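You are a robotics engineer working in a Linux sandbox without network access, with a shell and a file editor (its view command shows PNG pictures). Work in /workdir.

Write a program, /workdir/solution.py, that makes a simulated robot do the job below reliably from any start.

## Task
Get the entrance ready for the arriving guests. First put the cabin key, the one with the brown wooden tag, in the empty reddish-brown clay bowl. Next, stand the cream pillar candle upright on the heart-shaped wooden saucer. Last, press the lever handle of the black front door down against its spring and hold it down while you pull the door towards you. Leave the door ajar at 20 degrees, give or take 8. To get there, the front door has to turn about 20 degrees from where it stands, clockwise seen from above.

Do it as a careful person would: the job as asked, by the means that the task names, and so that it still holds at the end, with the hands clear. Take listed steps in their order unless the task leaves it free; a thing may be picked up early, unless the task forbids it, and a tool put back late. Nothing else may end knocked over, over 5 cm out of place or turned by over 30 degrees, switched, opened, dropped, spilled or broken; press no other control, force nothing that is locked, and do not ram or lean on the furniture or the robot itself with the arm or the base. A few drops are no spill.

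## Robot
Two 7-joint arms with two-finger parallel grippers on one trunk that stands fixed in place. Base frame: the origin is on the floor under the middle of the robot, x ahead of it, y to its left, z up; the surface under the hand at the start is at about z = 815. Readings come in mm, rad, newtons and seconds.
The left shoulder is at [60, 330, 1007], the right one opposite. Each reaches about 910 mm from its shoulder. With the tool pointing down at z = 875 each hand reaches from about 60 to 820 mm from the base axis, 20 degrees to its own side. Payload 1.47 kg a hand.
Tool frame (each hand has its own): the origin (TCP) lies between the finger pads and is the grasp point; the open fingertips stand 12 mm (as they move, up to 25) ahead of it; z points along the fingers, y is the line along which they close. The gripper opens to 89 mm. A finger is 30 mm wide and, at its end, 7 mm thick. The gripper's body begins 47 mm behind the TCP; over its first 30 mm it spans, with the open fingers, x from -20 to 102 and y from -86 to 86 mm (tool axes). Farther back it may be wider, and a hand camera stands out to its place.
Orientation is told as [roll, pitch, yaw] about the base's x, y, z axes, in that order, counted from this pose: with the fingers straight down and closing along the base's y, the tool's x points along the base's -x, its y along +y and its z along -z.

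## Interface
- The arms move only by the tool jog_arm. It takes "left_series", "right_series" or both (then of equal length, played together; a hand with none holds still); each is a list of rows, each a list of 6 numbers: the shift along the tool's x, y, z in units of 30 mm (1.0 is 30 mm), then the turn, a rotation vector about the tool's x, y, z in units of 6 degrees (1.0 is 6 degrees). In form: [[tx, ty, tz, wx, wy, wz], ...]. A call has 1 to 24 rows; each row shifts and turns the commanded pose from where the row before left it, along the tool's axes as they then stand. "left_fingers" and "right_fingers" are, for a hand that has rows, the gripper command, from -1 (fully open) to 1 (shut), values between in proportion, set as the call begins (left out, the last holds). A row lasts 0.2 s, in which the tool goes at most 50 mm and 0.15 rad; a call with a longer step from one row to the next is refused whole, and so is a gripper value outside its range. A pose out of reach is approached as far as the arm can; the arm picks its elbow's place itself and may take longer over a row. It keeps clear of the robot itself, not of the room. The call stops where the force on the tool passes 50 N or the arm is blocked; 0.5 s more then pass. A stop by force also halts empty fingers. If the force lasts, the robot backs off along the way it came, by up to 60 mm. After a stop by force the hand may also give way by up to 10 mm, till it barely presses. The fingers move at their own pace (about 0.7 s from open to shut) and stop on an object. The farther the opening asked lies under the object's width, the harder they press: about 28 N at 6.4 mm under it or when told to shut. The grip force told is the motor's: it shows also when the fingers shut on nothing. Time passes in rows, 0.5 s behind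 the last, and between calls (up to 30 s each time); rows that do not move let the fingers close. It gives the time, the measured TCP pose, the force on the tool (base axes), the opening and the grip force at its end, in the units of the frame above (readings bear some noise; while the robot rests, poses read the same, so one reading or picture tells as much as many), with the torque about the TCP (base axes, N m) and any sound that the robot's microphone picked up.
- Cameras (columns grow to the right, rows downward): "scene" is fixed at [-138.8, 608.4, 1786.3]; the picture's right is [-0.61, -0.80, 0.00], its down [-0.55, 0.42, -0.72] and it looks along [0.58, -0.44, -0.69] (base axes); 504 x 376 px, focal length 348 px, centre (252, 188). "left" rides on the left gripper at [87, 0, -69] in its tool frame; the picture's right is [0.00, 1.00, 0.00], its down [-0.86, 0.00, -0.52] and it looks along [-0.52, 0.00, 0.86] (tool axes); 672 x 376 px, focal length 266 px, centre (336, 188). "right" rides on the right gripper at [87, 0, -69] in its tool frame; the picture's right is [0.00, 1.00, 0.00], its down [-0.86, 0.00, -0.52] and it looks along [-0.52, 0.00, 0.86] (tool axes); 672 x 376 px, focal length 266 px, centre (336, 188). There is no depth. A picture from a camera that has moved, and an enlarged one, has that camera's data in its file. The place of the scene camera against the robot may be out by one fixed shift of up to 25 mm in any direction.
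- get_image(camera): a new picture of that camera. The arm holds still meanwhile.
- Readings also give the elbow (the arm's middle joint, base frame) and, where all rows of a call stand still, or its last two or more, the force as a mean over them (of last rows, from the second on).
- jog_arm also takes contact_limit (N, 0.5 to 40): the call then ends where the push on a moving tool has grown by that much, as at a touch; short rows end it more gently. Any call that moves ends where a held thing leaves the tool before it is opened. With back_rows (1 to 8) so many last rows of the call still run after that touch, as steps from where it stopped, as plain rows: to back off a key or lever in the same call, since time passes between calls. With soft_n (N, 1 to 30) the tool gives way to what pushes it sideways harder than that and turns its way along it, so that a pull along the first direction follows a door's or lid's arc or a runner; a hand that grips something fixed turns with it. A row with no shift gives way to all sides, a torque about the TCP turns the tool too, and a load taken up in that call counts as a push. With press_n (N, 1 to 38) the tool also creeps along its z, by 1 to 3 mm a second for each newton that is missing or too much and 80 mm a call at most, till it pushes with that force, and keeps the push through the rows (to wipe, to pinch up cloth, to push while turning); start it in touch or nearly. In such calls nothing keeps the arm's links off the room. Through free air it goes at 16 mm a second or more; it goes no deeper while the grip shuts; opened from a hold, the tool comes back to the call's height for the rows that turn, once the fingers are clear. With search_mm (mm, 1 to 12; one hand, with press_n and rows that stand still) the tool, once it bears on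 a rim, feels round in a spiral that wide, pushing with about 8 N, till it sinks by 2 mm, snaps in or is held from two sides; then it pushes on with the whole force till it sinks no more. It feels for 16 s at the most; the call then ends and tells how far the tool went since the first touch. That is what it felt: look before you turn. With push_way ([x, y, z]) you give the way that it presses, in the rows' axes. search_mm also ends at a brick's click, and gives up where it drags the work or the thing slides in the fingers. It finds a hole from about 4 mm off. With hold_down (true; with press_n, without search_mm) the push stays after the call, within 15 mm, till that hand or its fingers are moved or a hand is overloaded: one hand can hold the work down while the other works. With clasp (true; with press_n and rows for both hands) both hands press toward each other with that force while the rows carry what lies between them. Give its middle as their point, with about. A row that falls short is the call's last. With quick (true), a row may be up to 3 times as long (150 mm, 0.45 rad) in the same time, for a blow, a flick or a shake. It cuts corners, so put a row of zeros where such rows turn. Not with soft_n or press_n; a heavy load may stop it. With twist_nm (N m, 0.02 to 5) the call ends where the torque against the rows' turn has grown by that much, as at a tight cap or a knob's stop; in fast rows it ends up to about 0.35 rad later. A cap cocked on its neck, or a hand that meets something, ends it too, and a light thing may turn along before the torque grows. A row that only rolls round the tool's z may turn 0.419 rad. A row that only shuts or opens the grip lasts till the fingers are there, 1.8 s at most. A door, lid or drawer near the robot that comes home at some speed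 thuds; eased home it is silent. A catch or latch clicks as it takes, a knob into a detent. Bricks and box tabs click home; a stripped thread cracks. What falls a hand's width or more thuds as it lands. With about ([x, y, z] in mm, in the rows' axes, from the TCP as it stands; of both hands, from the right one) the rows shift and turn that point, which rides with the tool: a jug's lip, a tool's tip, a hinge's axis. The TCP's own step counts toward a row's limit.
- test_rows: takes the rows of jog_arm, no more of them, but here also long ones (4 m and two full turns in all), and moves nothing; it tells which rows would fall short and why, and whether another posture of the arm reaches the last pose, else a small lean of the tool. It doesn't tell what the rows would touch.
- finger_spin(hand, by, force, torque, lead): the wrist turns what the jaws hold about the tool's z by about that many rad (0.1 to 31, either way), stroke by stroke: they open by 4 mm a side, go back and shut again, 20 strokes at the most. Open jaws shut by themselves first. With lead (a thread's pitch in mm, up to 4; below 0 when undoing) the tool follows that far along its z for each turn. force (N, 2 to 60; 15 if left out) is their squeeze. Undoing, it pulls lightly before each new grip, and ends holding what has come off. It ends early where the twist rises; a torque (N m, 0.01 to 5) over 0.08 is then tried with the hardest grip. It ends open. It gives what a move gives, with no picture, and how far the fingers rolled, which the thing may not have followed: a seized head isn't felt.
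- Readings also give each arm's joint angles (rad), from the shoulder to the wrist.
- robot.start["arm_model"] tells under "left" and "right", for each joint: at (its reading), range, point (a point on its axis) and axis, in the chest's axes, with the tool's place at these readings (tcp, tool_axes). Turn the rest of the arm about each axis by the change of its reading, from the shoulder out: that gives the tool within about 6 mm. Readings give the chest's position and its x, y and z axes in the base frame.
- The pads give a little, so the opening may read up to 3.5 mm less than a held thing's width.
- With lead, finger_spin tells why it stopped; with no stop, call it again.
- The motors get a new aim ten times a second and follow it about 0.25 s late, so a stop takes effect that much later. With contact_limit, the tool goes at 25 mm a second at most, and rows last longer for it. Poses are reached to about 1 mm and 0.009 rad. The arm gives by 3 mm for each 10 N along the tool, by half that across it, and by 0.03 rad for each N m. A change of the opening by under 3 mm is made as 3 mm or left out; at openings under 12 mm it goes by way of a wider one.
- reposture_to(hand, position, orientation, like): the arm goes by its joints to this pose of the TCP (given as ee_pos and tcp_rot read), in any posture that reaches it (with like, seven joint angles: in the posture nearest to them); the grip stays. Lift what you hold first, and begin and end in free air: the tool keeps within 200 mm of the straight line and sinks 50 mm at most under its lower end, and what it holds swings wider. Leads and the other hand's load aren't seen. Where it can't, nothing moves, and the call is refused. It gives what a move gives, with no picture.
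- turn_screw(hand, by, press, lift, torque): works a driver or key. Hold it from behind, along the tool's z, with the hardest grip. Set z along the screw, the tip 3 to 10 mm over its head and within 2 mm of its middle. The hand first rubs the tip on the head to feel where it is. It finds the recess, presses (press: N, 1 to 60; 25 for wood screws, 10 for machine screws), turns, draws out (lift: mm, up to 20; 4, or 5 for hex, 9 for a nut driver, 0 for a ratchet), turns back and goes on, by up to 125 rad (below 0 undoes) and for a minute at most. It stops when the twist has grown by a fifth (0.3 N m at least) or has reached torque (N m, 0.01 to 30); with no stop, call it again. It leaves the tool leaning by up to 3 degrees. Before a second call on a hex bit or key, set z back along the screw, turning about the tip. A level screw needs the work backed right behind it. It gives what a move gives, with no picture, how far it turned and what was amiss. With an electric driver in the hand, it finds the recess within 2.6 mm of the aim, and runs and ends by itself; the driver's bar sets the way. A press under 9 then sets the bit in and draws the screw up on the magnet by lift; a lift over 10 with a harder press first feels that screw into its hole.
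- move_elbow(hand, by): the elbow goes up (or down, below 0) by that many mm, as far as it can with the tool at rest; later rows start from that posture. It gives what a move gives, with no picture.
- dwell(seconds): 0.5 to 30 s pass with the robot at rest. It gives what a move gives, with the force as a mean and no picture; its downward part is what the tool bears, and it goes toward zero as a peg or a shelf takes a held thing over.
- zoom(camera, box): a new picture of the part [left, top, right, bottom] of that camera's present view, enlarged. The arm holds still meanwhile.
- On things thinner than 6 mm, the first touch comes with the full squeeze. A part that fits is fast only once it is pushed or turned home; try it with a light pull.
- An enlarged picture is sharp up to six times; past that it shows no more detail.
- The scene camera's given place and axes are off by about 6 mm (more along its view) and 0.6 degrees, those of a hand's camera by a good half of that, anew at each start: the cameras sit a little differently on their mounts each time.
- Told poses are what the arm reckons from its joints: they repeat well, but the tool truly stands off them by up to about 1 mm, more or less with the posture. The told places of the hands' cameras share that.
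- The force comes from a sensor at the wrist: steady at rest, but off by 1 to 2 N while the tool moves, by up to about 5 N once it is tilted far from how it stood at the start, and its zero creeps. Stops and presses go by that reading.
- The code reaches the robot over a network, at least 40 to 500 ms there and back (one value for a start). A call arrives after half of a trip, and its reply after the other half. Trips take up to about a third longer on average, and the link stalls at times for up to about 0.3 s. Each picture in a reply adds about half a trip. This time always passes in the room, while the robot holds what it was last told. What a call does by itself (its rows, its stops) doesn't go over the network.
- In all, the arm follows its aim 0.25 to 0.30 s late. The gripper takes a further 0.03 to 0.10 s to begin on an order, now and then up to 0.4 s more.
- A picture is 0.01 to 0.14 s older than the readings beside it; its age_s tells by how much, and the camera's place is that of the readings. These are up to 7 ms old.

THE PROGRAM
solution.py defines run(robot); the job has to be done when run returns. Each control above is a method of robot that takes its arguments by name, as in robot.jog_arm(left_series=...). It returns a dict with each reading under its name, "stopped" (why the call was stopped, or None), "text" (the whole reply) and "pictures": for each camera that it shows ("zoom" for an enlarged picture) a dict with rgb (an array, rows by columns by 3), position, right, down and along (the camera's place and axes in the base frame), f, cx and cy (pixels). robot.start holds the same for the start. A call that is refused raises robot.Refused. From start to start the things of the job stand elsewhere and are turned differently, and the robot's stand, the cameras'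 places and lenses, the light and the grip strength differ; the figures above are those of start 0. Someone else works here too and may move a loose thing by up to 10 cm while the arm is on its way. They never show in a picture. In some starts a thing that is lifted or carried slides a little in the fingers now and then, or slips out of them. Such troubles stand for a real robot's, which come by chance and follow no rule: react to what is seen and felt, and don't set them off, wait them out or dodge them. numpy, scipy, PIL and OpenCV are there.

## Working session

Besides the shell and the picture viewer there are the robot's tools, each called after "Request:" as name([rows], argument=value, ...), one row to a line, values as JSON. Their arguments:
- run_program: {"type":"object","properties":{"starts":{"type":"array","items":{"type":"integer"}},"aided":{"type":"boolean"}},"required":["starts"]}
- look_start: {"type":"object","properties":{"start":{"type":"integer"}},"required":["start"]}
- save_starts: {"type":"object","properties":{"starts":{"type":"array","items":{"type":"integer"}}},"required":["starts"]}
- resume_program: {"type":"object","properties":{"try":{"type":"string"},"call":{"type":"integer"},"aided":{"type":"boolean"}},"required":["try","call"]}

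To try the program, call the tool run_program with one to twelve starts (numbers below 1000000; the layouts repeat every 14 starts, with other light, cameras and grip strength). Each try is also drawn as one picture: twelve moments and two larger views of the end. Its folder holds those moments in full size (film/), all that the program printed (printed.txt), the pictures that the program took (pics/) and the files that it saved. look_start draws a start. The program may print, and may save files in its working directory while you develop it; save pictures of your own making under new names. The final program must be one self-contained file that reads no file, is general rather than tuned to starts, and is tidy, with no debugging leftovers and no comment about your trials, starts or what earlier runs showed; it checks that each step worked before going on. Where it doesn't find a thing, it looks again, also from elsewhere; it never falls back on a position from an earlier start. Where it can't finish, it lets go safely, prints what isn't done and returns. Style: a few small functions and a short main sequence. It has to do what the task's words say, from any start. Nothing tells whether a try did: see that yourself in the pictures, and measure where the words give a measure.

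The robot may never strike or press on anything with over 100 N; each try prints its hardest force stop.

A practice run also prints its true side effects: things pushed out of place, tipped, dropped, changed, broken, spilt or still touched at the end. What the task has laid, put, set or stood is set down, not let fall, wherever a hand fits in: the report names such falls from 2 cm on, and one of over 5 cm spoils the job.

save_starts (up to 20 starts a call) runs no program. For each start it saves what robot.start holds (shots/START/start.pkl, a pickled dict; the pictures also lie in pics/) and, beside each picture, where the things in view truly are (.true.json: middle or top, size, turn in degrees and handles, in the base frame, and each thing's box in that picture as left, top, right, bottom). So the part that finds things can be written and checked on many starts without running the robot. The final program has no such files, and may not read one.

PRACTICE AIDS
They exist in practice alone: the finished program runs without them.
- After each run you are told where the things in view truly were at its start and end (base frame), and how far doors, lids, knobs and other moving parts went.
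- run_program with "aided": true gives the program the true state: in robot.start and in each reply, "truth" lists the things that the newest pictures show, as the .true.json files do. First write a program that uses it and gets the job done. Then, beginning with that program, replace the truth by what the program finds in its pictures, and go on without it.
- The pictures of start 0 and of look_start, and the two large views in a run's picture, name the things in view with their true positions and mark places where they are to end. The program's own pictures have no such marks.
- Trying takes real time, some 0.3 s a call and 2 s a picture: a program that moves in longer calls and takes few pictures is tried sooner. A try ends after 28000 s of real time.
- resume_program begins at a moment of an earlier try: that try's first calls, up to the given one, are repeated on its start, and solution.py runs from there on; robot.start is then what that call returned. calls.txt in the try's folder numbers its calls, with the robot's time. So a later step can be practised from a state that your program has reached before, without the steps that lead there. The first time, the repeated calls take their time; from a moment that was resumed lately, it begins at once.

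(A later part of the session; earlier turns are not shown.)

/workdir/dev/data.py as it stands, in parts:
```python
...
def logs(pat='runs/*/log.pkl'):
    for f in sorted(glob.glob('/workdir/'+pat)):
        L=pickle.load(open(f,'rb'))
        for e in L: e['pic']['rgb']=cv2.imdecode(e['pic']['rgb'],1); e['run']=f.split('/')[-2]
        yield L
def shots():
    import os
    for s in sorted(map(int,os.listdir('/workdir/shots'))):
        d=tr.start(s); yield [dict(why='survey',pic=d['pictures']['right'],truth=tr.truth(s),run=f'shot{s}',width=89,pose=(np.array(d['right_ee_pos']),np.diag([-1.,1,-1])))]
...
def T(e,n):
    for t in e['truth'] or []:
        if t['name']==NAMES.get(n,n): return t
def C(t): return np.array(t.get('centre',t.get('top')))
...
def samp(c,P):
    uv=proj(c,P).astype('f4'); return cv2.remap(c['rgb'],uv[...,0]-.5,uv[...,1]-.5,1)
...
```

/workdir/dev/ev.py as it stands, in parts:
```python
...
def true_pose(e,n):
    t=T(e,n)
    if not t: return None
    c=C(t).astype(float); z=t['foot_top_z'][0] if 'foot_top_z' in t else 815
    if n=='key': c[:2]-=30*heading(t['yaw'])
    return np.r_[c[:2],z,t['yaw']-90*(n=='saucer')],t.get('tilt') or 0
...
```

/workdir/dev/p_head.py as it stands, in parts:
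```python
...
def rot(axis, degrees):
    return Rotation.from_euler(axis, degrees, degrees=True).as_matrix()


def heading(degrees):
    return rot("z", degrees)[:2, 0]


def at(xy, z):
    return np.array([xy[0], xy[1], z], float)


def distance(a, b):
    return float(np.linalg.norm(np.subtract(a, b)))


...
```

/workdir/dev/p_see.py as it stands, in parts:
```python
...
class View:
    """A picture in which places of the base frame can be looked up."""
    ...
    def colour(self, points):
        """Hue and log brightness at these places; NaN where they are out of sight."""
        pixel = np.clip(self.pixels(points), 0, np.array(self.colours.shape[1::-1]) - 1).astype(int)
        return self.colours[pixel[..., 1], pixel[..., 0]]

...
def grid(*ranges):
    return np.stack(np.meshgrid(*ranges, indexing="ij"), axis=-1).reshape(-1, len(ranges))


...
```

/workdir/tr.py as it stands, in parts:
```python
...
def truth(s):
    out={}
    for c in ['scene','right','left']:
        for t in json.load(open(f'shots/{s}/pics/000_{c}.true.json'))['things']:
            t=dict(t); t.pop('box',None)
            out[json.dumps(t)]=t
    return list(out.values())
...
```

```bash
cd /workdir; cat dev/p_see.py dev/ev.py dev/data.py tr.py
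```

```text
# ---------------------------------------------------------------- seeing the things on the table

def outline(corners, z, closed=True):
    """Evenly spread points on an anticlockwise outline, and its outward normals there."""
    corners = np.array(list(corners) + list(corners[:1]) * closed, float)
    along = np.r_[0, np.cumsum(np.linalg.norm(np.diff(corners, axis=0), axis=1))]
    marks = np.linspace(0, along[-1], int(along[-1] / 4) + 2)
    path = np.column_stack([np.interp(marks, along, c) for c in corners.T] + [np.full_like(marks, z)])
    normals = np.cross(np.diff(path, axis=0), UP)
    return (path[1:] + path[:-1]) / 2, normals / np.linalg.norm(normals, axis=1, keepdims=True)


def arc(radius, first, last, x=0.0):
    return [radius * heading(a) + (x, 0) for a in np.linspace(first, last, 25)]


def mirrored(half):
    return half + [(x, -y) for x, y in half[::-1]]


def candle_outline():
    """The silhouette from a camera up on the +x side: far top rim, near foot and both sides."""
    sides = [heading(a) for a in (72, -72) for _ in range(14)]
    heights = np.tile(np.linspace(8, CANDLE_HEIGHT - 4, 14), 2)
    pieces = [outline(arc(CANDLE_RADIUS, 72, 288), CANDLE_HEIGHT, closed=False),
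              outline(arc(CANDLE_RADIUS, -72, 72), 0, closed=False),
              (np.c_[CANDLE_RADIUS * np.array(sides), heights], np.c_[sides, 0 * heights])]
    return tuple(np.vstack(piece) for piece in zip(*pieces))


# A part is its outline, its hue as (log R/G, log G/B), and how far the hue may be off.
Part = namedtuple("Part", "points normals hue spread")
TAG = Part(*outline(mirrored([(29, 13), (-29, 13)]), 12), (0.60, 0.62), (0.17, 0.28))
BLADE = Part(*outline([(91, 3.5)] + arc(10.5, 20, 340, x=56) + [(91, -3.5)], 2), (0.48, 0.9), (0.25, 0.36))
HEART = [(47, 0), (37, 8), (24, 25), (11, 42), (-1, 53), (-15, 58), (-30, 56), (-41, 48), (-47, 36),
         (-48, 22), (-45, 9), (-39, 0.1)]
SHAPES = {
    "key": [TAG, BLADE],
    "blade": [BLADE],
    "bowl": [Part(*outline(arc(BOWL_RADIUS, 0, 360), BOWL_HEIGHT, closed=False), (0.68, 0.55), (0.22, 0.35))],
    "candle": [Part(*candle_outline(), (0.12, 0.20), (0.20, 0.22))],
    "saucer": [Part(*outline(mirrored(HEART)[:-1], SAUCER_HEIGHT), (0.26, 0.38), (0.16, 0.18))],
}


class View:
    """A picture in which places of the base frame can be looked up."""

    def __init__(self, picture):
        self.eye, self.focal = np.array(picture["position"]), picture["f"]
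        self.axes = np.column_stack([picture["right"], picture["down"], picture["along"]])
        self.centre = np.array([picture["cx"], picture["cy"]])
        red, green, blue = np.log(cv2.GaussianBlur(np.float32(picture["rgb"]), (0, 0), 0.8) + 6).transpose(2, 0, 1)
        self.colours = np.dstack([red - green, green - blue, green])
        self.colours[[0, -1]] = self.colours[:, [0, -1]] = np.nan

    def pixels(self, points):
        seen = (points - self.eye) @ self.axes
        return self.centre + self.focal * seen[..., :2] / np.maximum(seen[..., 2:], 1)

    def colour(self, points):
        """Hue and log brightness at these places; NaN where they are out of sight."""
        pixel = np.clip(self.pixels(points), 0, np.array(self.colours.shape[1::-1]) - 1).astype(int)
        return self.colours[pixel[..., 1], pixel[..., 0]]

    def hide(self, points):
        hull = cv2.convexHull(self.pixels(points).astype(np.int32))
        self.colours[cv2.fillConvexPoly(np.zeros(self.colours.shape[:2], np.uint8), hull, 1) > 0] = np.nan


def likeness(colour, part):
    return np.exp(-np.sum(((colour[..., :2] - part.hue) / part.spread) ** 2, axis=-1) ** 2)


def outline_fit(view, name, poses, gap, axes, every=1):
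    """For each pose (x, y, z, yaw), how much of the outline shows as an edge with the right hue inside."""
    yaws = np.radians(poses[:, 3])
    if name == "candle":
        towards = (view.eye - poses[:, :3]) @ axes
        yaws = np.arctan2(towards[:, 1], towards[:, 0])
    turns = (axes @ Rotation.from_rotvec(yaws[:, None] * UP).as_matrix()).transpose(0, 2, 1)
    scores = []
    for part in SHAPES[name]:
        inside, outside = (view.colour(poses[:, None, :3] + (part.points + side * part.normals)[::every] @ turns)
                           for side in (-gap, gap))
        contrast = np.sum(((inside - outside) * (1.0, 0.7, 0.35)) ** 2, axis=-1)
        scores.append(np.nan_to_num(likeness(inside, part) * contrast / (contrast + 0.006)).mean(axis=1))
    return np.prod(scores, axis=0) ** (1 / len(scores))


def grid(*ranges):
    return np.stack(np.meshgrid(*ranges, indexing="ij"), axis=-1).reshape(-1, len(ranges))


def search(view, name, centre, reach, rises=(0.0,), axes=np.eye(3)):
    """The best pose for a thing within reach of centre, on the plane of the axes, and its score."""
    turned = name not in ("bowl", "candle")
    spots = centre + grid(*(np.arange(-r, r + 1, 4.0) for r in reach), rises) @ axes.T
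    if name in ("key", "saucer") and min(reach) > 50:
        spots = spots[likeness(view.colour(spots + 12 * axes[:, 2]), SHAPES[name][0]) > 0.3]
    poses = []
    for yaw in range(0, 360, 8) if turned else [0]:
        tried = np.c_[spots, np.full(len(spots), yaw)]
        poses.extend(tried[np.argsort(-outline_fit(view, name, tried, 3.0, axes, every=4))[:40]])
    poses = np.array(poses).reshape(-1, 4)
    for size, gap, keep in ((1.6, 3.0, 12), (1.6, 2.2, 3), (0.7, 1.8, 1), (0.7, 1.8, 1)):
        poses = poses[np.argsort(-outline_fit(view, name, poses, gap, axes))[:keep]]
        steps = size * grid((0, -1, 1), (0, -1, 1), (0, -1, 1)[:len(rises)], (0, -1.5, 1.5) if turned else [0])
        poses = (poses[:, None] + np.c_[steps[:, :3] @ axes.T, steps[:, 3]]).reshape(-1, 4)
    scores = outline_fit(view, name, poses, 2.2, axes)
    return (poses[scores.argmax()], scores.max()) if len(poses) else (None, 0.0)
import sys,time; sys.path.insert(0,'/workdir/dev')
from data import *
exec(open('/workdir/dev/p_head.py').read()+open('/workdir/dev/p_see.py').read())
from collections import defaultdict
np.set_printoptions(precision=2,suppress=True,linewidth=170)
def true_pose(e,n):
    t=T(e,n)
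    if not t: return None
    c=C(t).astype(float); z=t['foot_top_z'][0] if 'foot_top_z' in t else 815
    if n=='key': c[:2]-=30*heading(t['yaw'])
    return np.r_[c[:2],z,t['yaw']-90*(n=='saucer')],t.get('tilt') or 0
if __name__=='__main__':
    S=defaultdict(list); import itertools
    src=shots() if sys.argv[1]=='shots' else logs(*sys.argv[2:])
    for L in src:
        for i,e in enumerate(L):
            w=e['why']; names={'survey':['key','bowl','candle','saucer'],'key hover':['key'],'key low':['key'],'key over':['bowl'],'key down':['bowl'],'key left':['bowl'],'candle hover':['candle','saucer'],'candle low':['candle'],'candle lifted':['candle'],'candle over':['candle'],'candle left':['candle']}.get(w,[])
            if not names: continue
            v=View(e['pic'])
            for n in names:
                tp=true_pose(e,n)
                if tp is None or tp[1]>5: continue
                tp=tp[0]; t0=time.time()
                if w=='survey': c,r=np.array([470,-220,815.]),(200,360)
                else: c,r=at(e['pose'][0],815),(130,130)
                rises=(0.,)
                if n=='candle' and w in('survey','candle left'): rises=(0.,12.)
                if w in('candle lifted','candle over'): r=(8,8); rises=np.arange(0,48,4.)
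                p,s=search(v,n,c,r,rises)
                if p is None: p=np.zeros(4)
                d=p-tp; d[3]=wrap(d[3]) if n in('key','saucer') else 0
                S[w,n].append(np.r_[d,s,time.time()-t0])
                if np.hypot(*d[:2])>9 or abs(d[3])>8 or abs(d[2])>6: print('  bad',e['run'],i,w,n,d,round(s,2))
    for k,v in S.items():
        v=np.array(v); ok=np.hypot(*v[:,:2].T)<9; g=v[ok]
        if len(g): print(str(k).ljust(28),f'{ok.sum()}/{len(v)}','mean',g[:,:4].mean(0),'sd',g[:,:4].std(0),'score',np.percentile(g[:,4],[0,10,50]),'t',v[:,5].mean().round(2))
import pickle,glob,cv2,numpy as np,sys
sys.path.insert(0,'/workdir'); import tr
def logs(pat='runs/*/log.pkl'):
    for f in sorted(glob.glob('/workdir/'+pat)):
        L=pickle.load(open(f,'rb'))
        for e in L: e['pic']['rgb']=cv2.imdecode(e['pic']['rgb'],1); e['run']=f.split('/')[-2]
        yield L
def shots():
    import os
    for s in sorted(map(int,os.listdir('/workdir/shots'))):
        d=tr.start(s); yield [dict(why='survey',pic=d['pictures']['right'],truth=tr.truth(s),run=f'shot{s}',width=89,pose=(np.array(d['right_ee_pos']),np.diag([-1.,1,-1])))]
NAMES = dict(key="cabin key", bowl="clay bowl", candle="pillar candle", saucer="heart saucer")
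def T(e,n):
    for t in e['truth'] or []:
        if t['name']==NAMES.get(n,n): return t
def C(t): return np.array(t.get('centre',t.get('top')))
def proj(c,P):
    d=np.asarray(P)-c['position']; z=d@c['along']
    return np.stack([c['cx']+c['f']*(d@c['right'])/z,c['cy']+c['f']*(d@c['down'])/z],-1)
def samp(c,P):
    uv=proj(c,P).astype('f4'); return cv2.remap(c['rgb'],uv[...,0]-.5,uv[...,1]-.5,1)
def patch(e,n,z,half=75,res=.5):
    t=T(e,n); a,b=np.meshgrid(np.arange(-half,half,res),np.arange(-half,half,res)); y=np.radians(t['yaw'])
    c=C(t); return samp(e['pic'],np.stack([c[0]+a*np.cos(y)-b*np.sin(y),c[1]+a*np.sin(y)+b*np.cos(y),z+0*a],-1))
import json,pickle,sys
def truth(s):
    out={}
    for c in ['scene','right','left']:
        for t in json.load(open(f'shots/{s}/pics/000_{c}.true.json'))['things']:
            t=dict(t); t.pop('box',None)
            out[json.dumps(t)]=t
    return list(out.values())
def start(s): return pickle.load(open(f'shots/{s}/start.pkl','rb'))
if __name__=='__main__':
    for s in range(20):
        d=start(s)
        print('==',s,d['left_ee_pos'],d['right_ee_pos'],d['pictures']['scene']['position'],d['chest position'])
        oth=[]
        for t in truth(s):
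            if t['name'] in('cabin key','clay bowl','pillar candle','heart saucer'):
                print('  ',t['name'],t.get('centre',t.get('top')),t['size'],t['yaw'],t.get('tilt'))
            elif t['name']=='front door': print('  door',t['centre'],t['handles'],t['pivot'],t['axis'],t['now'])
            else: oth.append(t['name'])
        print('  ',set(oth))
```

```bash
cd /workdir; cat dev/p_truth.py dev/p_aided.py; cat dev/ex1.py dev/lib.py
```

```text
NAMES = dict(key="cabin key", bowl="clay bowl", candle="pillar candle", saucer="heart saucer")
LOG = []
def true_of(truth, name):
    for t in truth or []:
        if t["name"] == NAMES.get(name, name): return t
def snap(hand, why):
    r = hand.robot.get_image(camera=hand.side)
    LOG.append(dict(why=why, pic=r["pictures"][hand.side], truth=r.get("truth"), pose=hand.pose(), width=float(hand.read("grip_width"))))
    return r.get("truth")
def see(hand, names, why=""):
    truth = snap(hand, why); out = {}
    for n in names:
        t = true_of(truth, n)
        if t:
            xy = np.array(t.get("centre", t.get("top"))[:2])
            if n == "key": xy = xy - 31 * heading(t["yaw"])
            out[n] = Place(xy, t["yaw"])
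    return out
_jog = Hand.jog; _last = {}
def jog(self, rows, opening=None, **o):
    r = _jog(self, rows, opening, **o)
    msg = f"{self.reply['t']:.1f} {self.read('ee_pos').round()} w{self.read('grip_width')} g{self.read('gripper_force')} F{self.read('wrist_force')} {(r or '')[:150]}"
    msg += "".join(" | " + l for l in self.reply["text"].split("\n") if "sound" in l or "hear" in l)
    for n in NAMES:
        t = true_of(self.reply.get("truth"), n)
        if t:
            s = (t.get("centre", t.get("top")), t["yaw"], t.get("tilt"))
            if n in _last and (distance(_last[n][0], s[0]) > 2.5 or _last[n][2] != s[2]): msg += f" <{n} {s}>"
            _last[n] = s
    print(msg); return r
Hand.jog = jog
def survey(hand):
    travel(hand, at((370, -180), TABLE + 330), 0, opening=OPEN); return see(hand, NAMES, "survey")
def move_candle(hand, scene, goal=None):
    c = scene["candle"]; to = scene["saucer"].xy if goal is None else goal
    d = to - c.xy; yaw = np.degrees(np.arctan2(d[1], d[0])) - 180
    for _ in range(3):
        travel(hand, at(c.xy, HOVER), yaw, opening=OPEN); scene.update(see(hand, NAMES, "candle hover"))
        if distance(scene["candle"].xy, c.xy) < 3: break
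        c = scene["candle"]
    hand.move(at(c.xy, 904), contact_limit=3); scene.update(see(hand, NAMES, "candle low")); hand.grip(0)
    if not hand.holds(64): hand.grip(OPEN); return False
    hand.move(at(c.xy, 940), step=10); scene.update(see(hand, NAMES, "candle lifted"))
    for _ in range(3):
        to = scene["saucer"].xy if goal is None else goal
        if not hand.holds(64): hand.grip(OPEN); see(hand, NAMES, "candle lost"); return False
        hand.move(at(to, 940), step=20); scene.update(see(hand, NAMES, "candle over"))
        if goal is not None or distance(scene["saucer"].xy, to) < 3: break
    ok = hand.holds(64)
    if ok: hand.move(at(to, 900), contact_limit=4); see(hand, NAMES, "candle down")
    hand.grip(OPEN); hand.move(at(hand.pose()[0], HOVER), step=15); see(hand, NAMES, "candle left"); return ok
def put_key(hand):
    scene = survey(hand); k = scene["key"]
    if distance(k.xy, scene["candle"].xy) < 108:
        move_candle(hand, scene, scene["candle"].xy + ([15, 70] if scene["candle"].xy[0] > 400 else [10, -25])); return False
    for _ in range(3):
        travel(hand, at(k.xy, HOVER), k.yaw - 180, opening=OPEN); scene.update(see(hand, NAMES, "key hover"))
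        if distance(scene["key"].xy, k.xy) < 3: break
        k = scene["key"]
    hand.grip(TAG_OPENING); hand.move(at(k.xy, 880), step=20); hand.move(at(k.xy, 842), contact_limit=3); see(hand, NAMES, "key low"); hand.grip(0)
    if not hand.holds(28): hand.grip(TAG_OPENING); hand.draw_back(100); return False
    hand.move(at(k.xy, 870), step=10); scene.update(see(hand, NAMES, "key lifted"))
    yaw = -90 if wrist_yaw(hand) > -180 else -270
    for _ in range(3):
        b = scene["bowl"].xy; goal = at(b + 26.5 * heading(yaw), 920)
        travel(hand, goal, yaw, KEY_TILT, height=985, step=25); scene.update(see(hand, NAMES, "key over"))
        if not hand.holds(28): return False
        if distance(scene["bowl"].xy, b) < 3: break
    hand.move(at(goal, 856), contact_limit=2); see(hand, NAMES, "key down"); hand.grip(40); hand.draw_back(90); see(hand, NAMES, "key left")
    return True
def run(robot):
    import pickle
    right, left = Hand(robot, "right"), Hand(robot, "left")
    R = rot("z", 35) @ rot("y", -35) @ upright(-90)
    try:
        left.reply = robot.reposture_to(hand="left", position=[400, 330, 1150], orientation=Rotation.from_matrix(R @ FINGERS_DOWN).as_euler("xyz").tolist(), like=[0, -.8, 0, 2.4, 0, 1, 1.9])
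        print(left.reply['t'], left.read("joint angles"), left.reply["stopped"])
        snap(left, "door"); left.move([400, 540, 1150]); snap(left, "door"); left.move([470, 430, 1040]); snap(left, "door")
        for _ in range(4):
            if put_key(right): break
        for _ in range(3):
            if move_candle(right, survey(right)): break
        survey(right)
    finally:
        for e in LOG: e["pic"]["rgb"] = cv2.imencode(".png", e["pic"]["rgb"])[1]
        pickle.dump(LOG, open("log.pkl", "wb"))
def run(robot):
    L=Arm(robot,'left')
    R=rot('y',-35)@rot('z',-90)@DOWN
    L.repost([420,480,1150],rot('z',35)@R,[0,-.5,-.2,2.2,0,.9,1.3]); print(L.last['text'],L.last.keys())
    L.look()
    L.go([420,330,1150]); print(L.last['text'],L.last.keys(),L.last['pictures'].keys()); L.look()
    L.go([520,400,1100]); L.look()
    piv=np.array([702,372,1020.]); hinge=np.array([698,1092,0.]); g=piv+[-58,80,1]
    L.go(g-100*R[:,2],R); L.look()
    L.go(g-50*R[:,2],R,width=55); L.look()
    L.go(g,R,contact_limit=6); print(L.last['text']); L.look()
    L.grip(0); print(L.last['text']); L.look()
    def pose(l,d,back=0):
        p=piv+rot('x',-l)@(g-back*R[:,2]-piv); return hinge+rot('z',-d)@(p-hinge), rot('z',-d)@rot('x',-l)@R
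    for l in (10,20,30,35,38): L.follow([pose(l-2,0),pose(l,0),pose(l,0),pose(l,0)],step=5,turn=3); print(L.last['text'].split('\n')[-2:])
    L.look(); print(L.truth)
    for d in (1,2,4,8,12,16,20): L.follow([pose(38,d),pose(38,d),pose(38,d)],step=8,turn=3)
    L.look(); print(L.truth)
    L.follow([pose(l,20) for l in range(36,-1,-3)],step=8); L.grip(55); L.go(*pose(0,20,100)); L.look(); print(L.truth)
    robot.dwell(seconds=10); L.look(); print(L.truth)
import numpy as np, cv2, pickle, json
from scipy.spatial.transform import Rotation
np.set_printoptions(precision=2, suppress=True, linewidth=160)
DOWN = np.diag([-1.0, 1.0, -1.0])
def rot(axis, deg): return Rotation.from_euler(axis, deg, degrees=True).as_matrix()
class Arm:
    def __init__(s, robot, side): s.robot, s.side, s.last = robot, side, robot.start
    def read(s, n): return np.array(s.last[f"{s.side}_{n}"])
    @property
    def pos(s): return s.read("ee_pos")
    @property
    def axes(s): return Rotation.from_euler("xyz", s.read("tcp_rot")).as_matrix() @ DOWN
    def jog(s, rows, width=None, **k):
        if width is not None: k[f"{s.side}_fingers"] = float(np.clip(1 - 2 * width / 89, -1, 1))
        s.last = s.robot.jog_arm(**{f"{s.side}_series": np.asarray(rows, float).tolist()}, **k)
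        s.show(); return s.last["stopped"]
    def show(s): print(s.last['t'], s.side, s.pos, s.read('tcp_rot'), 'F', s.read('wrist_force'), 'T', s.read('wrist_torque'), 'w', s.read('grip_width'), s.read('gripper_force'), 'q', s.read('joint angles'), s.last['stopped'])
    def rows(s, poses, step=35, turn=7):
        p, R = s.pos, s.axes; rows = []
        for q, Q in poses:
            q = np.array(q, float); w = Rotation.from_matrix(R.T @ Q).as_rotvec()
            n = int(max(1, np.ceil(np.linalg.norm(q - p) / step), np.ceil(np.degrees(np.linalg.norm(w)) / turn)))
            for _ in range(n):
                rows.append(np.r_[R.T @ (q - p) / n / 30, np.degrees(w) / n / 6]); R = R @ Rotation.from_rotvec(w / n).as_matrix()
            p = q
        return rows
    def follow(s, poses, step=35, turn=7, **k):
        rows = s.rows(poses, step, turn)
        for i in range(0, len(rows), 24):
            r = s.jog(rows[i:i + 24], **k)
            if r: return r
    def go(s, p, R=None, **k): return s.follow([(p, s.axes if R is None else R)], **k)
    def repost(s, p, R, like):
        s.last = s.robot.reposture_to(hand=s.side, position=list(map(float,p)), orientation=Rotation.from_matrix(R @ DOWN).as_euler('xyz').tolist(), like=like); s.show()
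    def look(s):
        r = s.robot.get_image(camera=s.side); s.truth = r.get('truth'); return r["pictures"][s.side]
    def grip(s, w, n=4): return s.jog(np.zeros((n, 6)), width=w)
```

```bash
cd /workdir; python3 -c "
import sys; sys.path.insert(0,'dev')
from data import *
ims=[]
for L in logs():
    for e in L:
        if e['why']=='survey': ims.append(e['pic']['rgb']); break
rows=[np.hstack(ims[i:i+3]) for i in range(0,12,3)]
cv2.imwrite('/tmp/sv.png',np.vstack(rows)[...,::-1])
ims=[]
for L in list(logs())[:4]:
    for e in L[:3]: ims.append(e['pic']['rgb'])
rows=[np.hstack(ims[i:i+3]) for i in range(0,12,3)]
cv2.imwrite('/tmp/dv.png',np.vstack(rows)[...,::-1])
"; ls runs/002_start0/pics | head -50; python3 -c "
import tr,json
for t in tr.truth(0): print(json.dumps(t)[:400])"
```

```text
{"name": "cabin key", "centre": [367.0, -211.0, 822.0], "size": [120.0, 28.0, 14.0], "yaw": -39.0, "tilt": 0, "foot_top_z": [815.0, 829.0]}
{"name": "clay bowl", "top": [389.0, -350.0, 819.0], "size": [61.0, 61.0], "yaw": 90.0}
{"name": "pillar candle", "centre": [498.0, -136.0, 865.0], "size": [64.0, 64.0, 100.0], "yaw": 104.0, "tilt": 0, "foot_top_z": [815.0, 915.0]}
{"name": "heart saucer", "centre": [394.0, -50.0, 821.0], "size": [116.0, 95.0, 12.0], "yaw": 90.0, "tilt": 0, "foot_top_z": [815.0, 827.0]}
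{"name": "front door", "centre": [722.0, 700.0, 999.0], "handles": [[642.0, 428.0, 978.0]], "moves": "turns", "axis": [0.0, 0.0, -1.0], "pivot": [698.0, 1092.0, 1000.0], "now": 0.0, "shut_open": [0.0, 100.0]}
{"name": "red wine bottle", "centre": [620.0, -120.0, 1450.0], "size": [74.0, 74.0, 300.0], "yaw": -94.0, "tilt": 0, "foot_top_z": [1300.0, 1600.0]}
{"name": "red wine bottle", "centre": [620.0, -30.0, 1450.0], "size": [74.0, 74.0, 300.0], "yaw": -94.0, "tilt": 0, "foot_top_z": [1300.0, 1600.0]}
{"name": "red wine bottle", "centre": [620.0, -210.0, 1450.0], "size": [74.0, 74.0, 300.0], "yaw": -102.0, "tilt": 0, "foot_top_z": [1300.0, 1600.0]}
{"name": "red wine bottle", "centre": [620.0, -300.0, 1450.0], "size": [74.0, 74.0, 300.0], "yaw": -96.0, "tilt": 0, "foot_top_z": [1300.0, 1600.0]}
{"name": "wax firelighter", "centre": [505.0, -295.0, 829.0], "size": [32.0, 28.0, 20.0], "yaw": -89.0, "tilt": 0, "foot_top_z": [819.0, 839.0]}
{"name": "clay bowl", "centre": [389.0, -350.0, 843.0], "size": [140.0, 133.0, 56.0], "yaw": 90.0, "tilt": 0, "foot_top_z": [815.0, 871.0]}
{"name": "wax firelighter", "centre": [539.0, -295.0, 829.0], "size": [32.0, 28.0, 20.0], "yaw": -91.0, "tilt": 0, "foot_top_z": [819.0, 839.0]}
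{"name": "wax firelighter", "centre": [504.0, -340.0, 829.0], "size": [32.0, 28.0, 20.0], "yaw": -91.0, "tilt": 0, "foot_top_z": [819.0, 839.0]}
{"name": "wax firelighter", "centre": [575.0, -294.0, 829.0], "size": [32.0, 28.0, 20.0], "yaw": -92.0, "tilt": 0, "foot_top_z": [819.0, 839.0]}
{"name": "wax firelighter", "centre": [540.0, -339.0, 829.0], "size": [32.0, 28.0, 20.0], "yaw": -89.0, "tilt": 0, "foot_top_z": [819.0, 839.0]}
{"name": "firelighter tin", "centre": [539.0, -340.0, 830.0], "size": [150.0, 120.0, 30.0], "yaw": -90.0, "tilt": 0, "foot_top_z": [815.0, 845.0]}ls: cannot access 'runs/002_start0/pics': No such file or directory
```

View /tmp/sv.png

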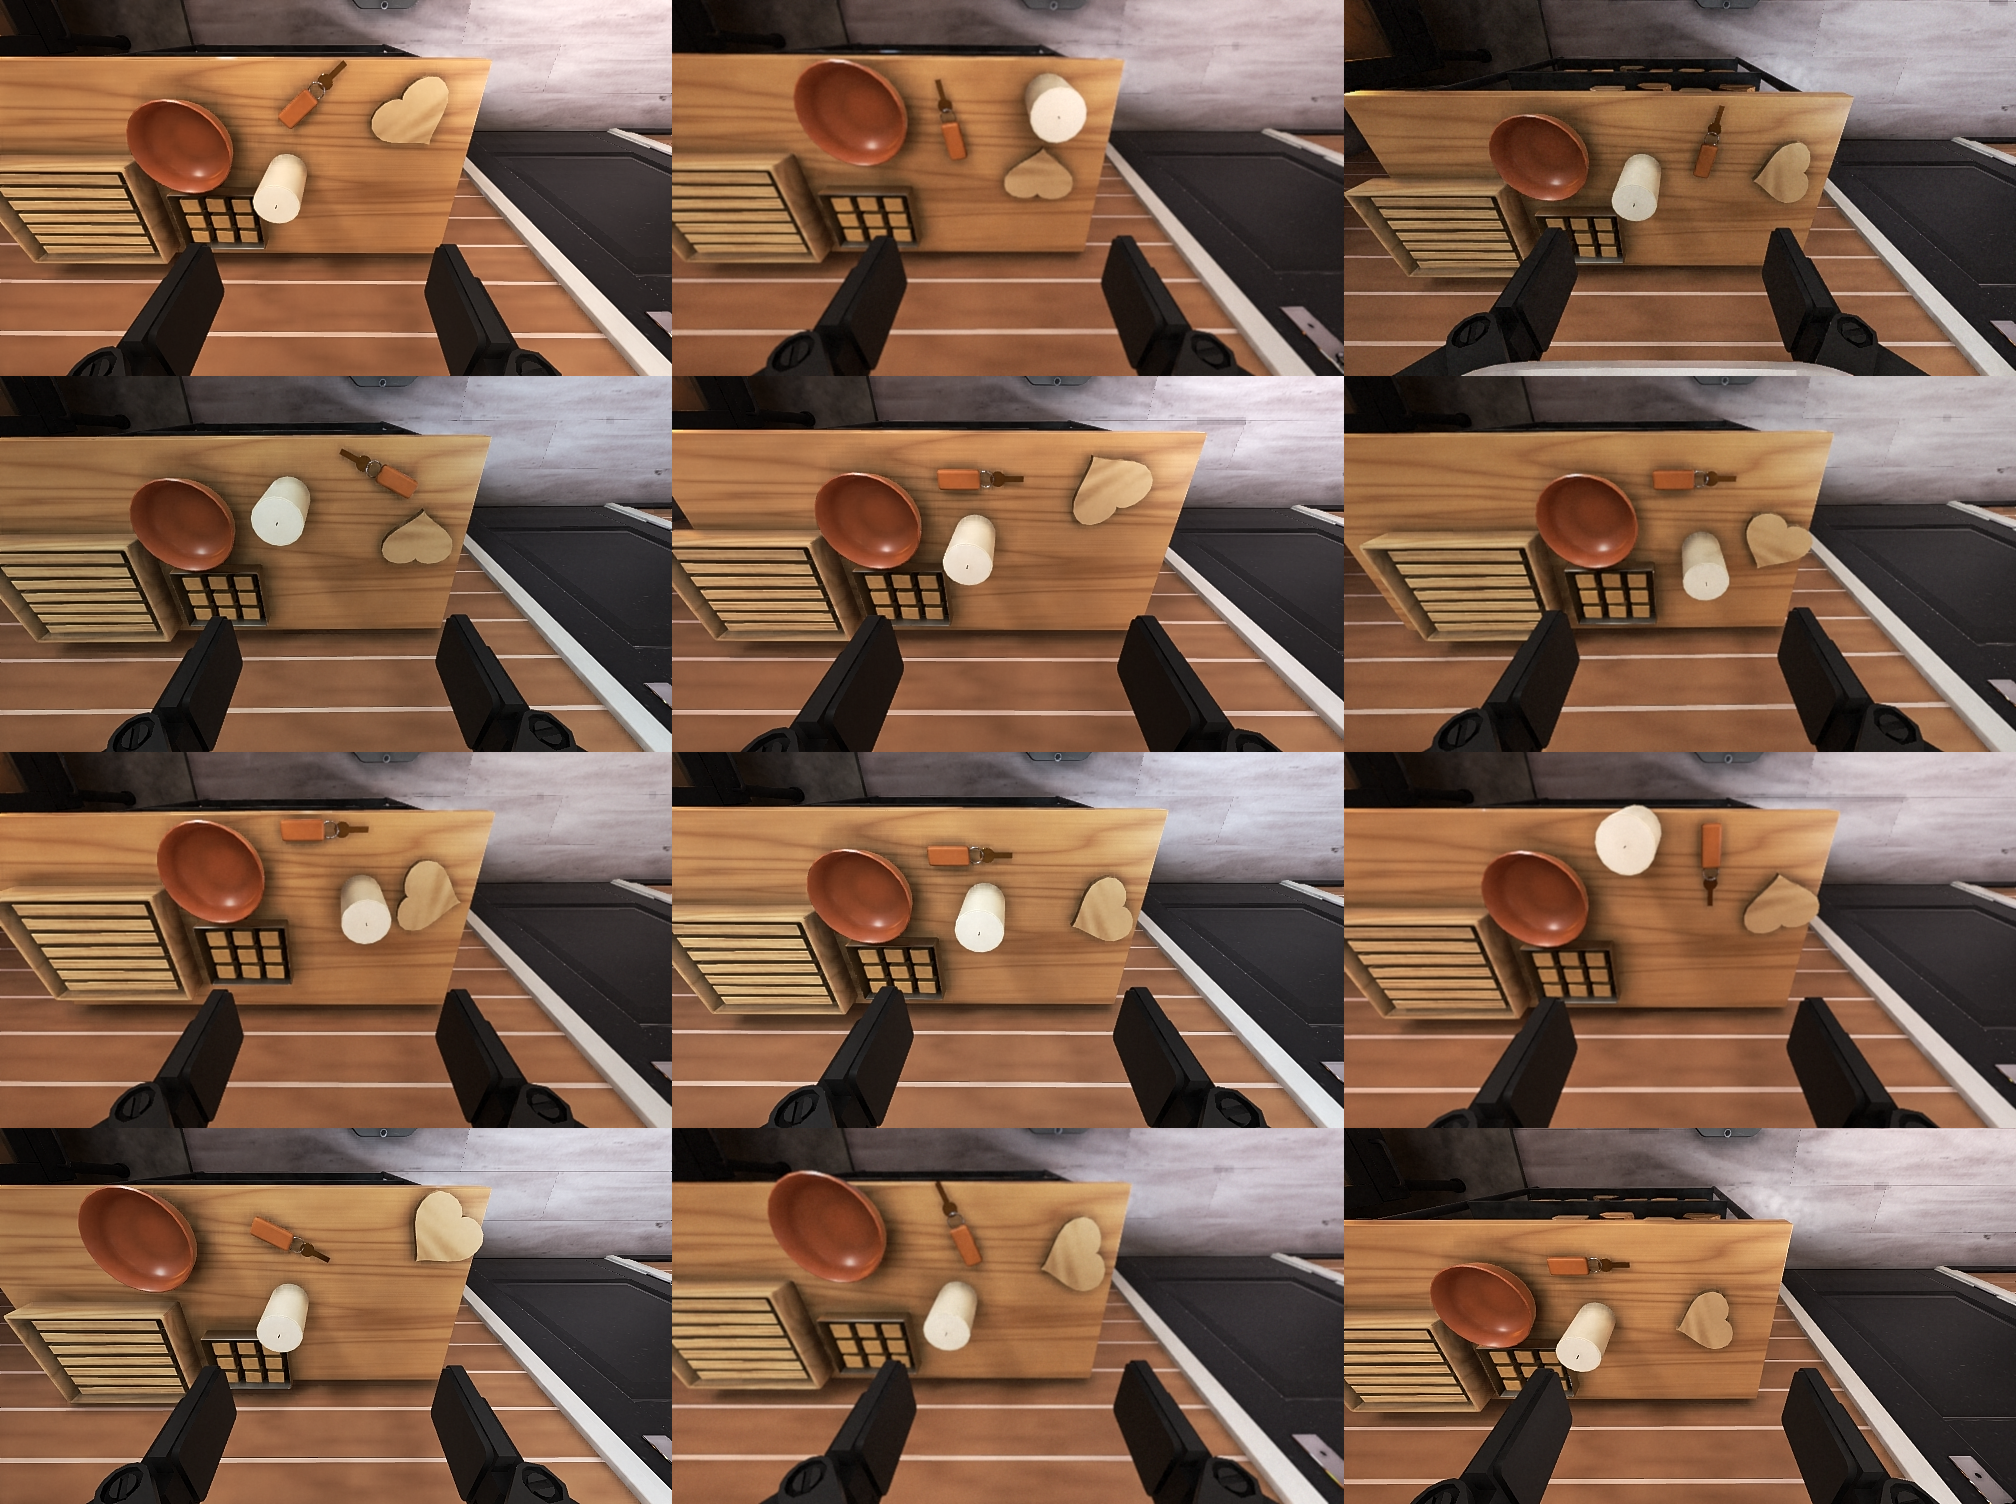

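View /tmp/dv.png

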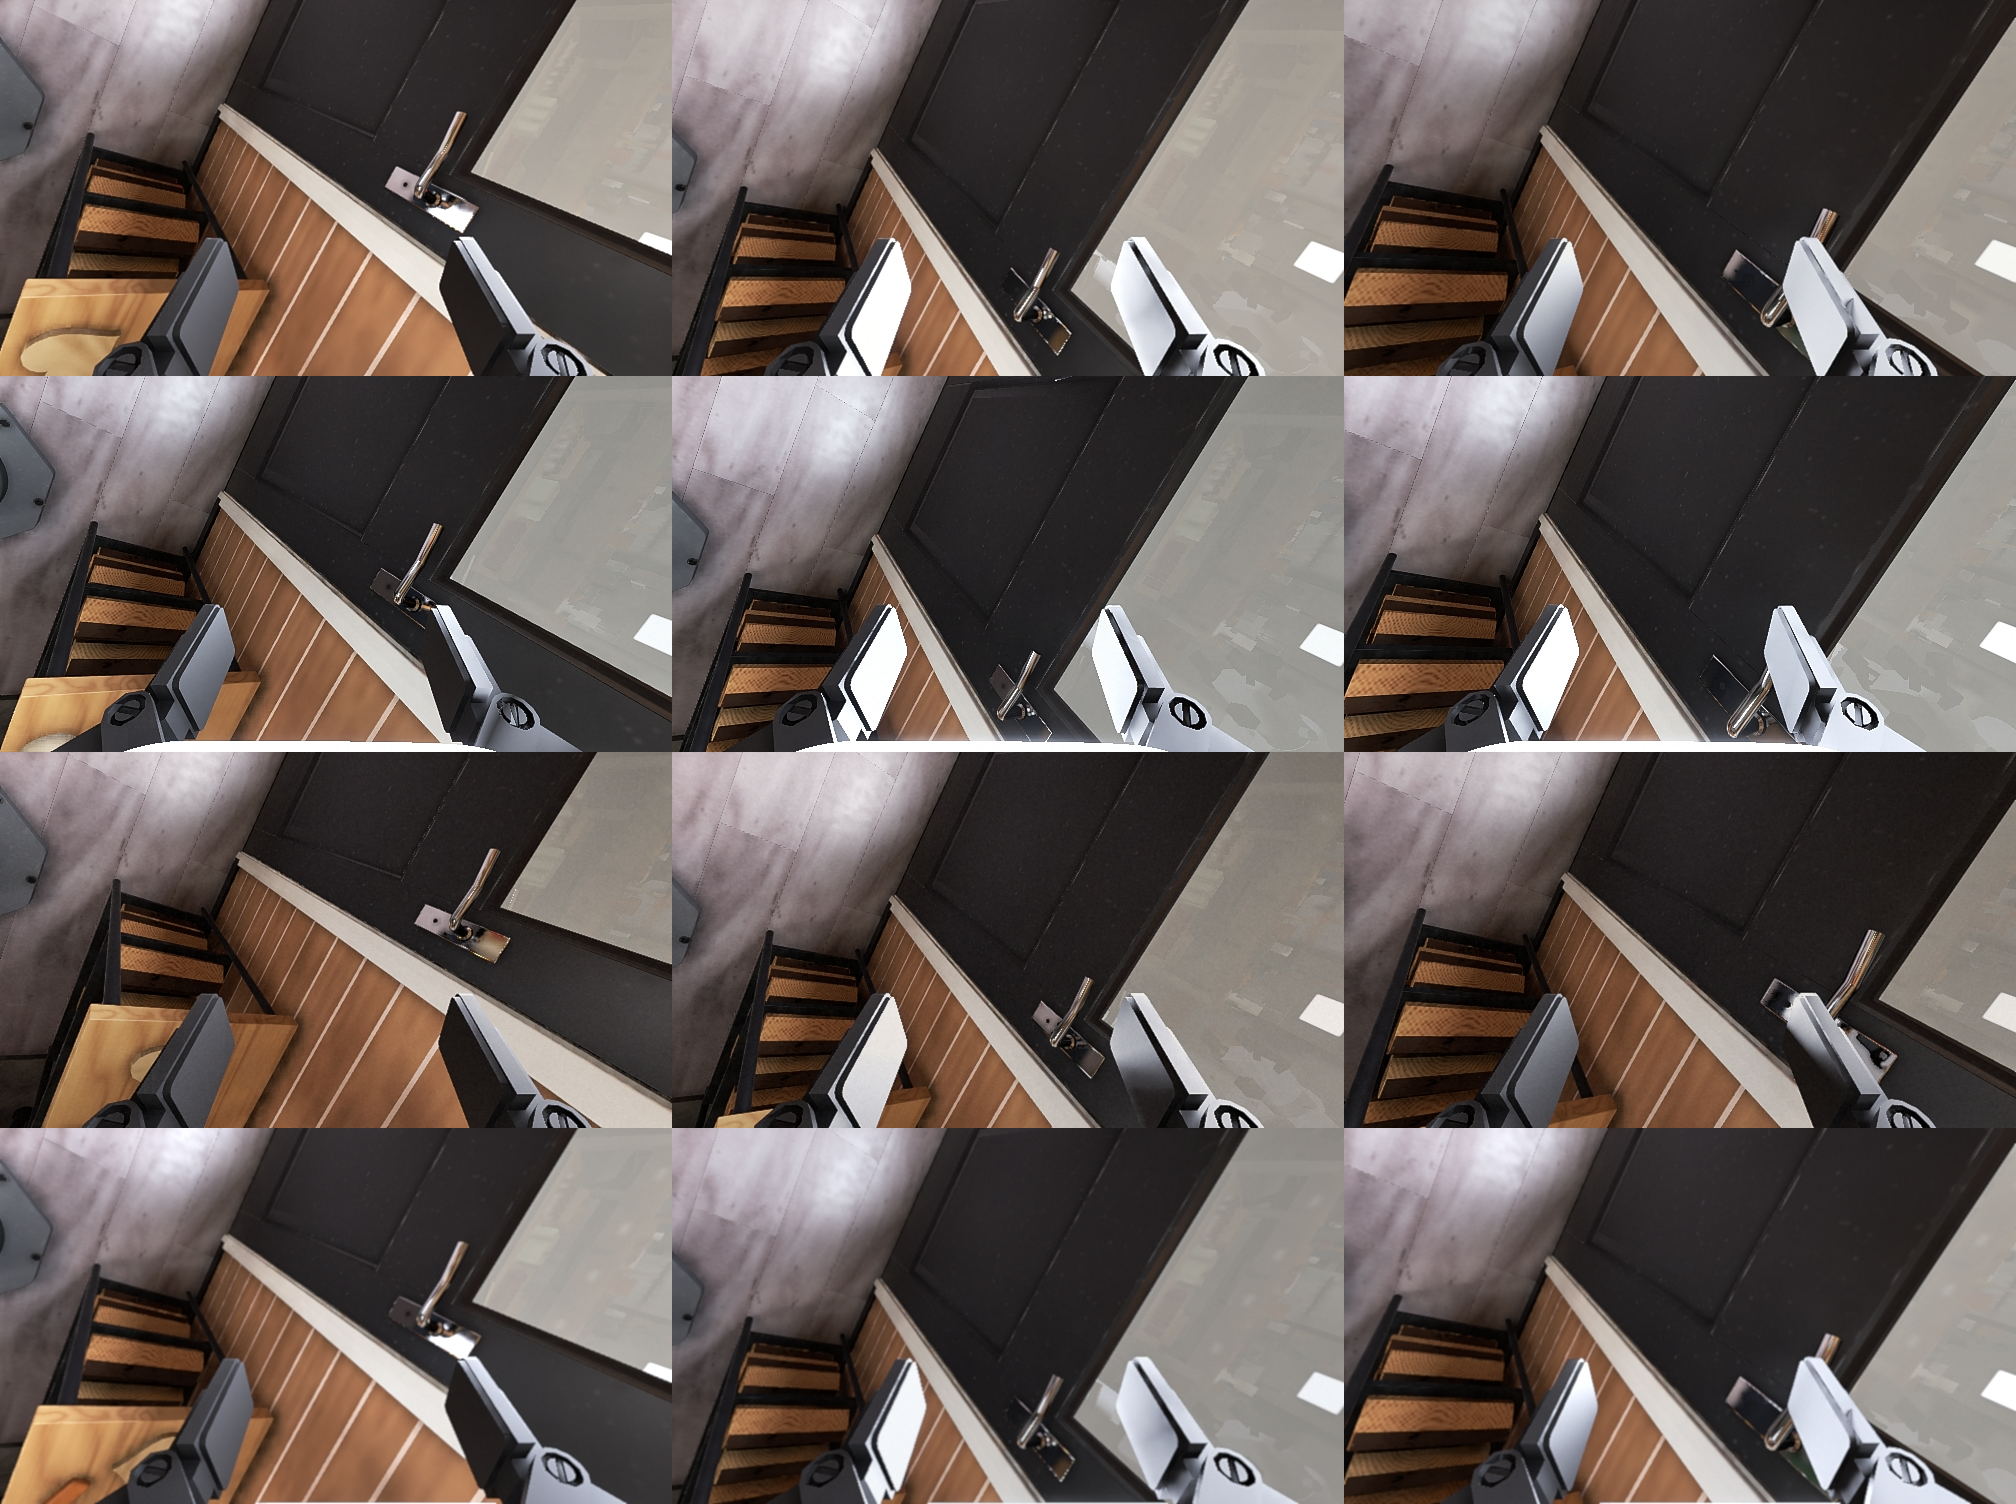

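```bash
cd /workdir
cat > /tmp/col.py <<'E'
import sys; sys.path.insert(0,'/workdir/dev')
from ev import *
import itertools
S=defaultdict(list)
pts={'key':[(0,0,13),(15,0,13),(-15,0,13)],'blade':[(56,0,2),(58,3,2),(75,0,2)],'bowl':[at(62*heading(a),54) for a in range(0,360,30)],'saucer':[at(25*heading(a),12) for a in range(0,360,60)],'candle':[at(20*heading(a),z) for a in range(0,360,90) for z in (20,60,100)]}
for L in itertools.chain(shots(),logs()):
    for i,e in enumerate(L):
        if e['why'] not in('survey','key hover','candle hover') : continue
        v=View(e['pic'])
        g=np.nanmedian(v.colour(grid(np.arange(380,540,10.),np.arange(-330,-40,10.),[815.])),axis=0)
        S[e['why'],'table'].append(g)
        for n,P in pts.items():
            if e['why']!='survey' and (n in('key','blade'))!=(e['why']=='key hover'): continue
            tp=true_pose(e,'key' if n=='blade' else n)
            if tp is None or tp[1]>5: continue
            p=tp[0]
            if n=='saucer' and T(e,'candle') and distance(C(T(e,'candle'))[:2],p[:2])<60: continue
            c=v.colour(p[:3]+np.array(P,float)@rot('z',p[3]).T); c=c[np.isfinite(c[:,0])]
            if len(c): S[e['why'],n].append(np.median(c,axis=0)); S[e['why'],n+'-t'].append(np.median(c,axis=0)-g)
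for k,v in sorted(S.items()):
    v=np.array(v); print(str(k).ljust(30),len(v),*[np.nanpercentile(v[:,i],[1,50,99]) for i in range(3)])
E
python3 /tmp/col.py 2>&1 | grep -v Warn
cat > /tmp/door.py <<'E'
import sys; sys.path.insert(0,'/workdir/dev')
from ev import *
rows=[]
for L in list(logs())[:6]:
    ims=[]
    for e in L[:3]:
        t=T(e,'front door'); h=np.array(t['pivot'],float); 
        o=np.array([h[0]+4,h[1]-720,1020])
        a,b=np.meshgrid(np.arange(200,-60,-1.),np.arange(130,-100,-1.))
        for dx in (0,-58):
            im=samp(e['pic'],o+np.stack([0*a+dx,a,b],-1)).copy()
            for k in range(0,260,50): im[:,k,1]=160
            for k in range(30,230,50): im[k,:,1]=160
            ims.append(im)
    rows.append(np.hstack(ims)); print(e['run'],t['pivot'],t['handles'],L[0]['pic']['position'],L[0]['pic']['f'])
cv2.imwrite('/tmp/dr.png',np.vstack(rows)[...,::-1])
E
python3 /tmp/door.py
```

```text
('candle hover', 'bowl')       22 [0.35 0.64 0.84] [0.35 0.46 0.61] [3.33 3.98 4.38]
('candle hover', 'bowl-t')     22 [0.02 0.27 0.43] [-0.07  0.02  0.15] [-1.37 -0.84 -0.31]
('candle hover', 'candle')     21 [0.03 0.1  0.13] [0.09 0.15 0.19] [5.06 5.24 5.42]
('candle hover', 'candle-t')   21 [-0.31 -0.27 -0.22] [-0.33 -0.3  -0.27] [0.25 0.51 0.75]
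('candle hover', 'saucer')     7 [0.21 0.25 0.38] [0.29 0.35 0.41] [3.66 4.98 5.12]
('candle hover', 'saucer-t')   7 [-0.16 -0.14 -0.04] [-0.16 -0.1  -0.06] [-0.89  0.17  0.46]
('candle hover', 'table')      24 [0.32 0.35 0.42] [0.39 0.43 0.48] [4.51 4.75 5.05]
('key hover', 'blade')         14 [0.38 0.5  0.6 ] [0.83 0.92 0.98] [3.67 3.85 4.03]
('key hover', 'blade-t')       14 [0.05 0.11 0.18] [0.41 0.46 0.52] [-0.97 -0.76 -0.46]
('key hover', 'key')           14 [0.5  0.61 0.65] [0.45 0.62 0.68] [4.4  4.54 4.6 ]
('key hover', 'key-t')         14 [0.17 0.23 0.25] [0.04 0.17 0.22] [-0.28 -0.09  0.11]
('key hover', 'table')         14 [0.33 0.38 0.43] [0.41 0.45 0.48] [4.35 4.63 4.85]
('survey', 'blade')            62 [0.38 0.53 0.7 ] [0.58 0.93 1.11] [3.44 3.86 4.46]
('survey', 'blade-t')          62 [0.02 0.16 0.3 ] [0.14 0.49 0.66] [-1.25 -0.84 -0.19]
('survey', 'bowl')             89 [0.62 0.69 0.76] [0.42 0.53 0.59] [3.84 4.15 4.42]
('survey', 'bowl-t')           89 [0.25 0.33 0.36] [-0.02  0.1   0.14] [-0.84 -0.58 -0.2 ]
('survey', 'candle')           84 [-0.    0.07  0.11] [0.04 0.09 0.17] [5.24 5.39 5.49]
('survey', 'candle-t')         84 [-0.34 -0.31 -0.27] [-0.39 -0.35 -0.28] [0.47 0.67 0.83]
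('survey', 'key')              62 [0.52 0.6  0.65] [0.52 0.62 0.69] [4.27 4.57 4.76]
('survey', 'key-t')            62 [0.18 0.23 0.27] [0.1  0.18 0.24] [-0.35 -0.13  0.03]
('survey', 'saucer')           78 [0.13 0.24 0.3 ] [0.25 0.35 0.39] [4.81 5.01 5.27]
('survey', 'saucer-t')         78 [-0.22 -0.14 -0.09] [-0.17 -0.09 -0.07] [0.07 0.32 0.5 ]
('survey', 'table')            89 [0.32 0.37 0.42] [0.41 0.44 0.48] [4.51 4.69 4.94]
006_start1 [698.0, 1092.0, 1000.0] [[642.0, 428.0, 978.0]] [ 317.8  378.1 1206.7] 265.5
006_start10 [698.0, 1042.0, 1000.0] [[642.0, 378.0, 978.0]] [ 318.   378.1 1206.7] 265.5
006_start11 [748.0, 1142.0, 1000.0] [[692.0, 478.0, 978.0]] [ 318.5  378.9 1206.1] 265.5
006_start12 [698.0, 1092.0, 1000.0] [[642.0, 428.0, 978.0]] [ 318.1  378.8 1206.6] 265.5
006_start2 [698.0, 1142.0, 1000.0] [[642.0, 478.0, 978.0]] [ 317.7  378.6 1206.3] 265.5
006_start3 [698.0, 1092.0, 1000.0] [[642.0, 428.0, 978.0]] [ 317.7  377.4 1207.1] 265.5
```

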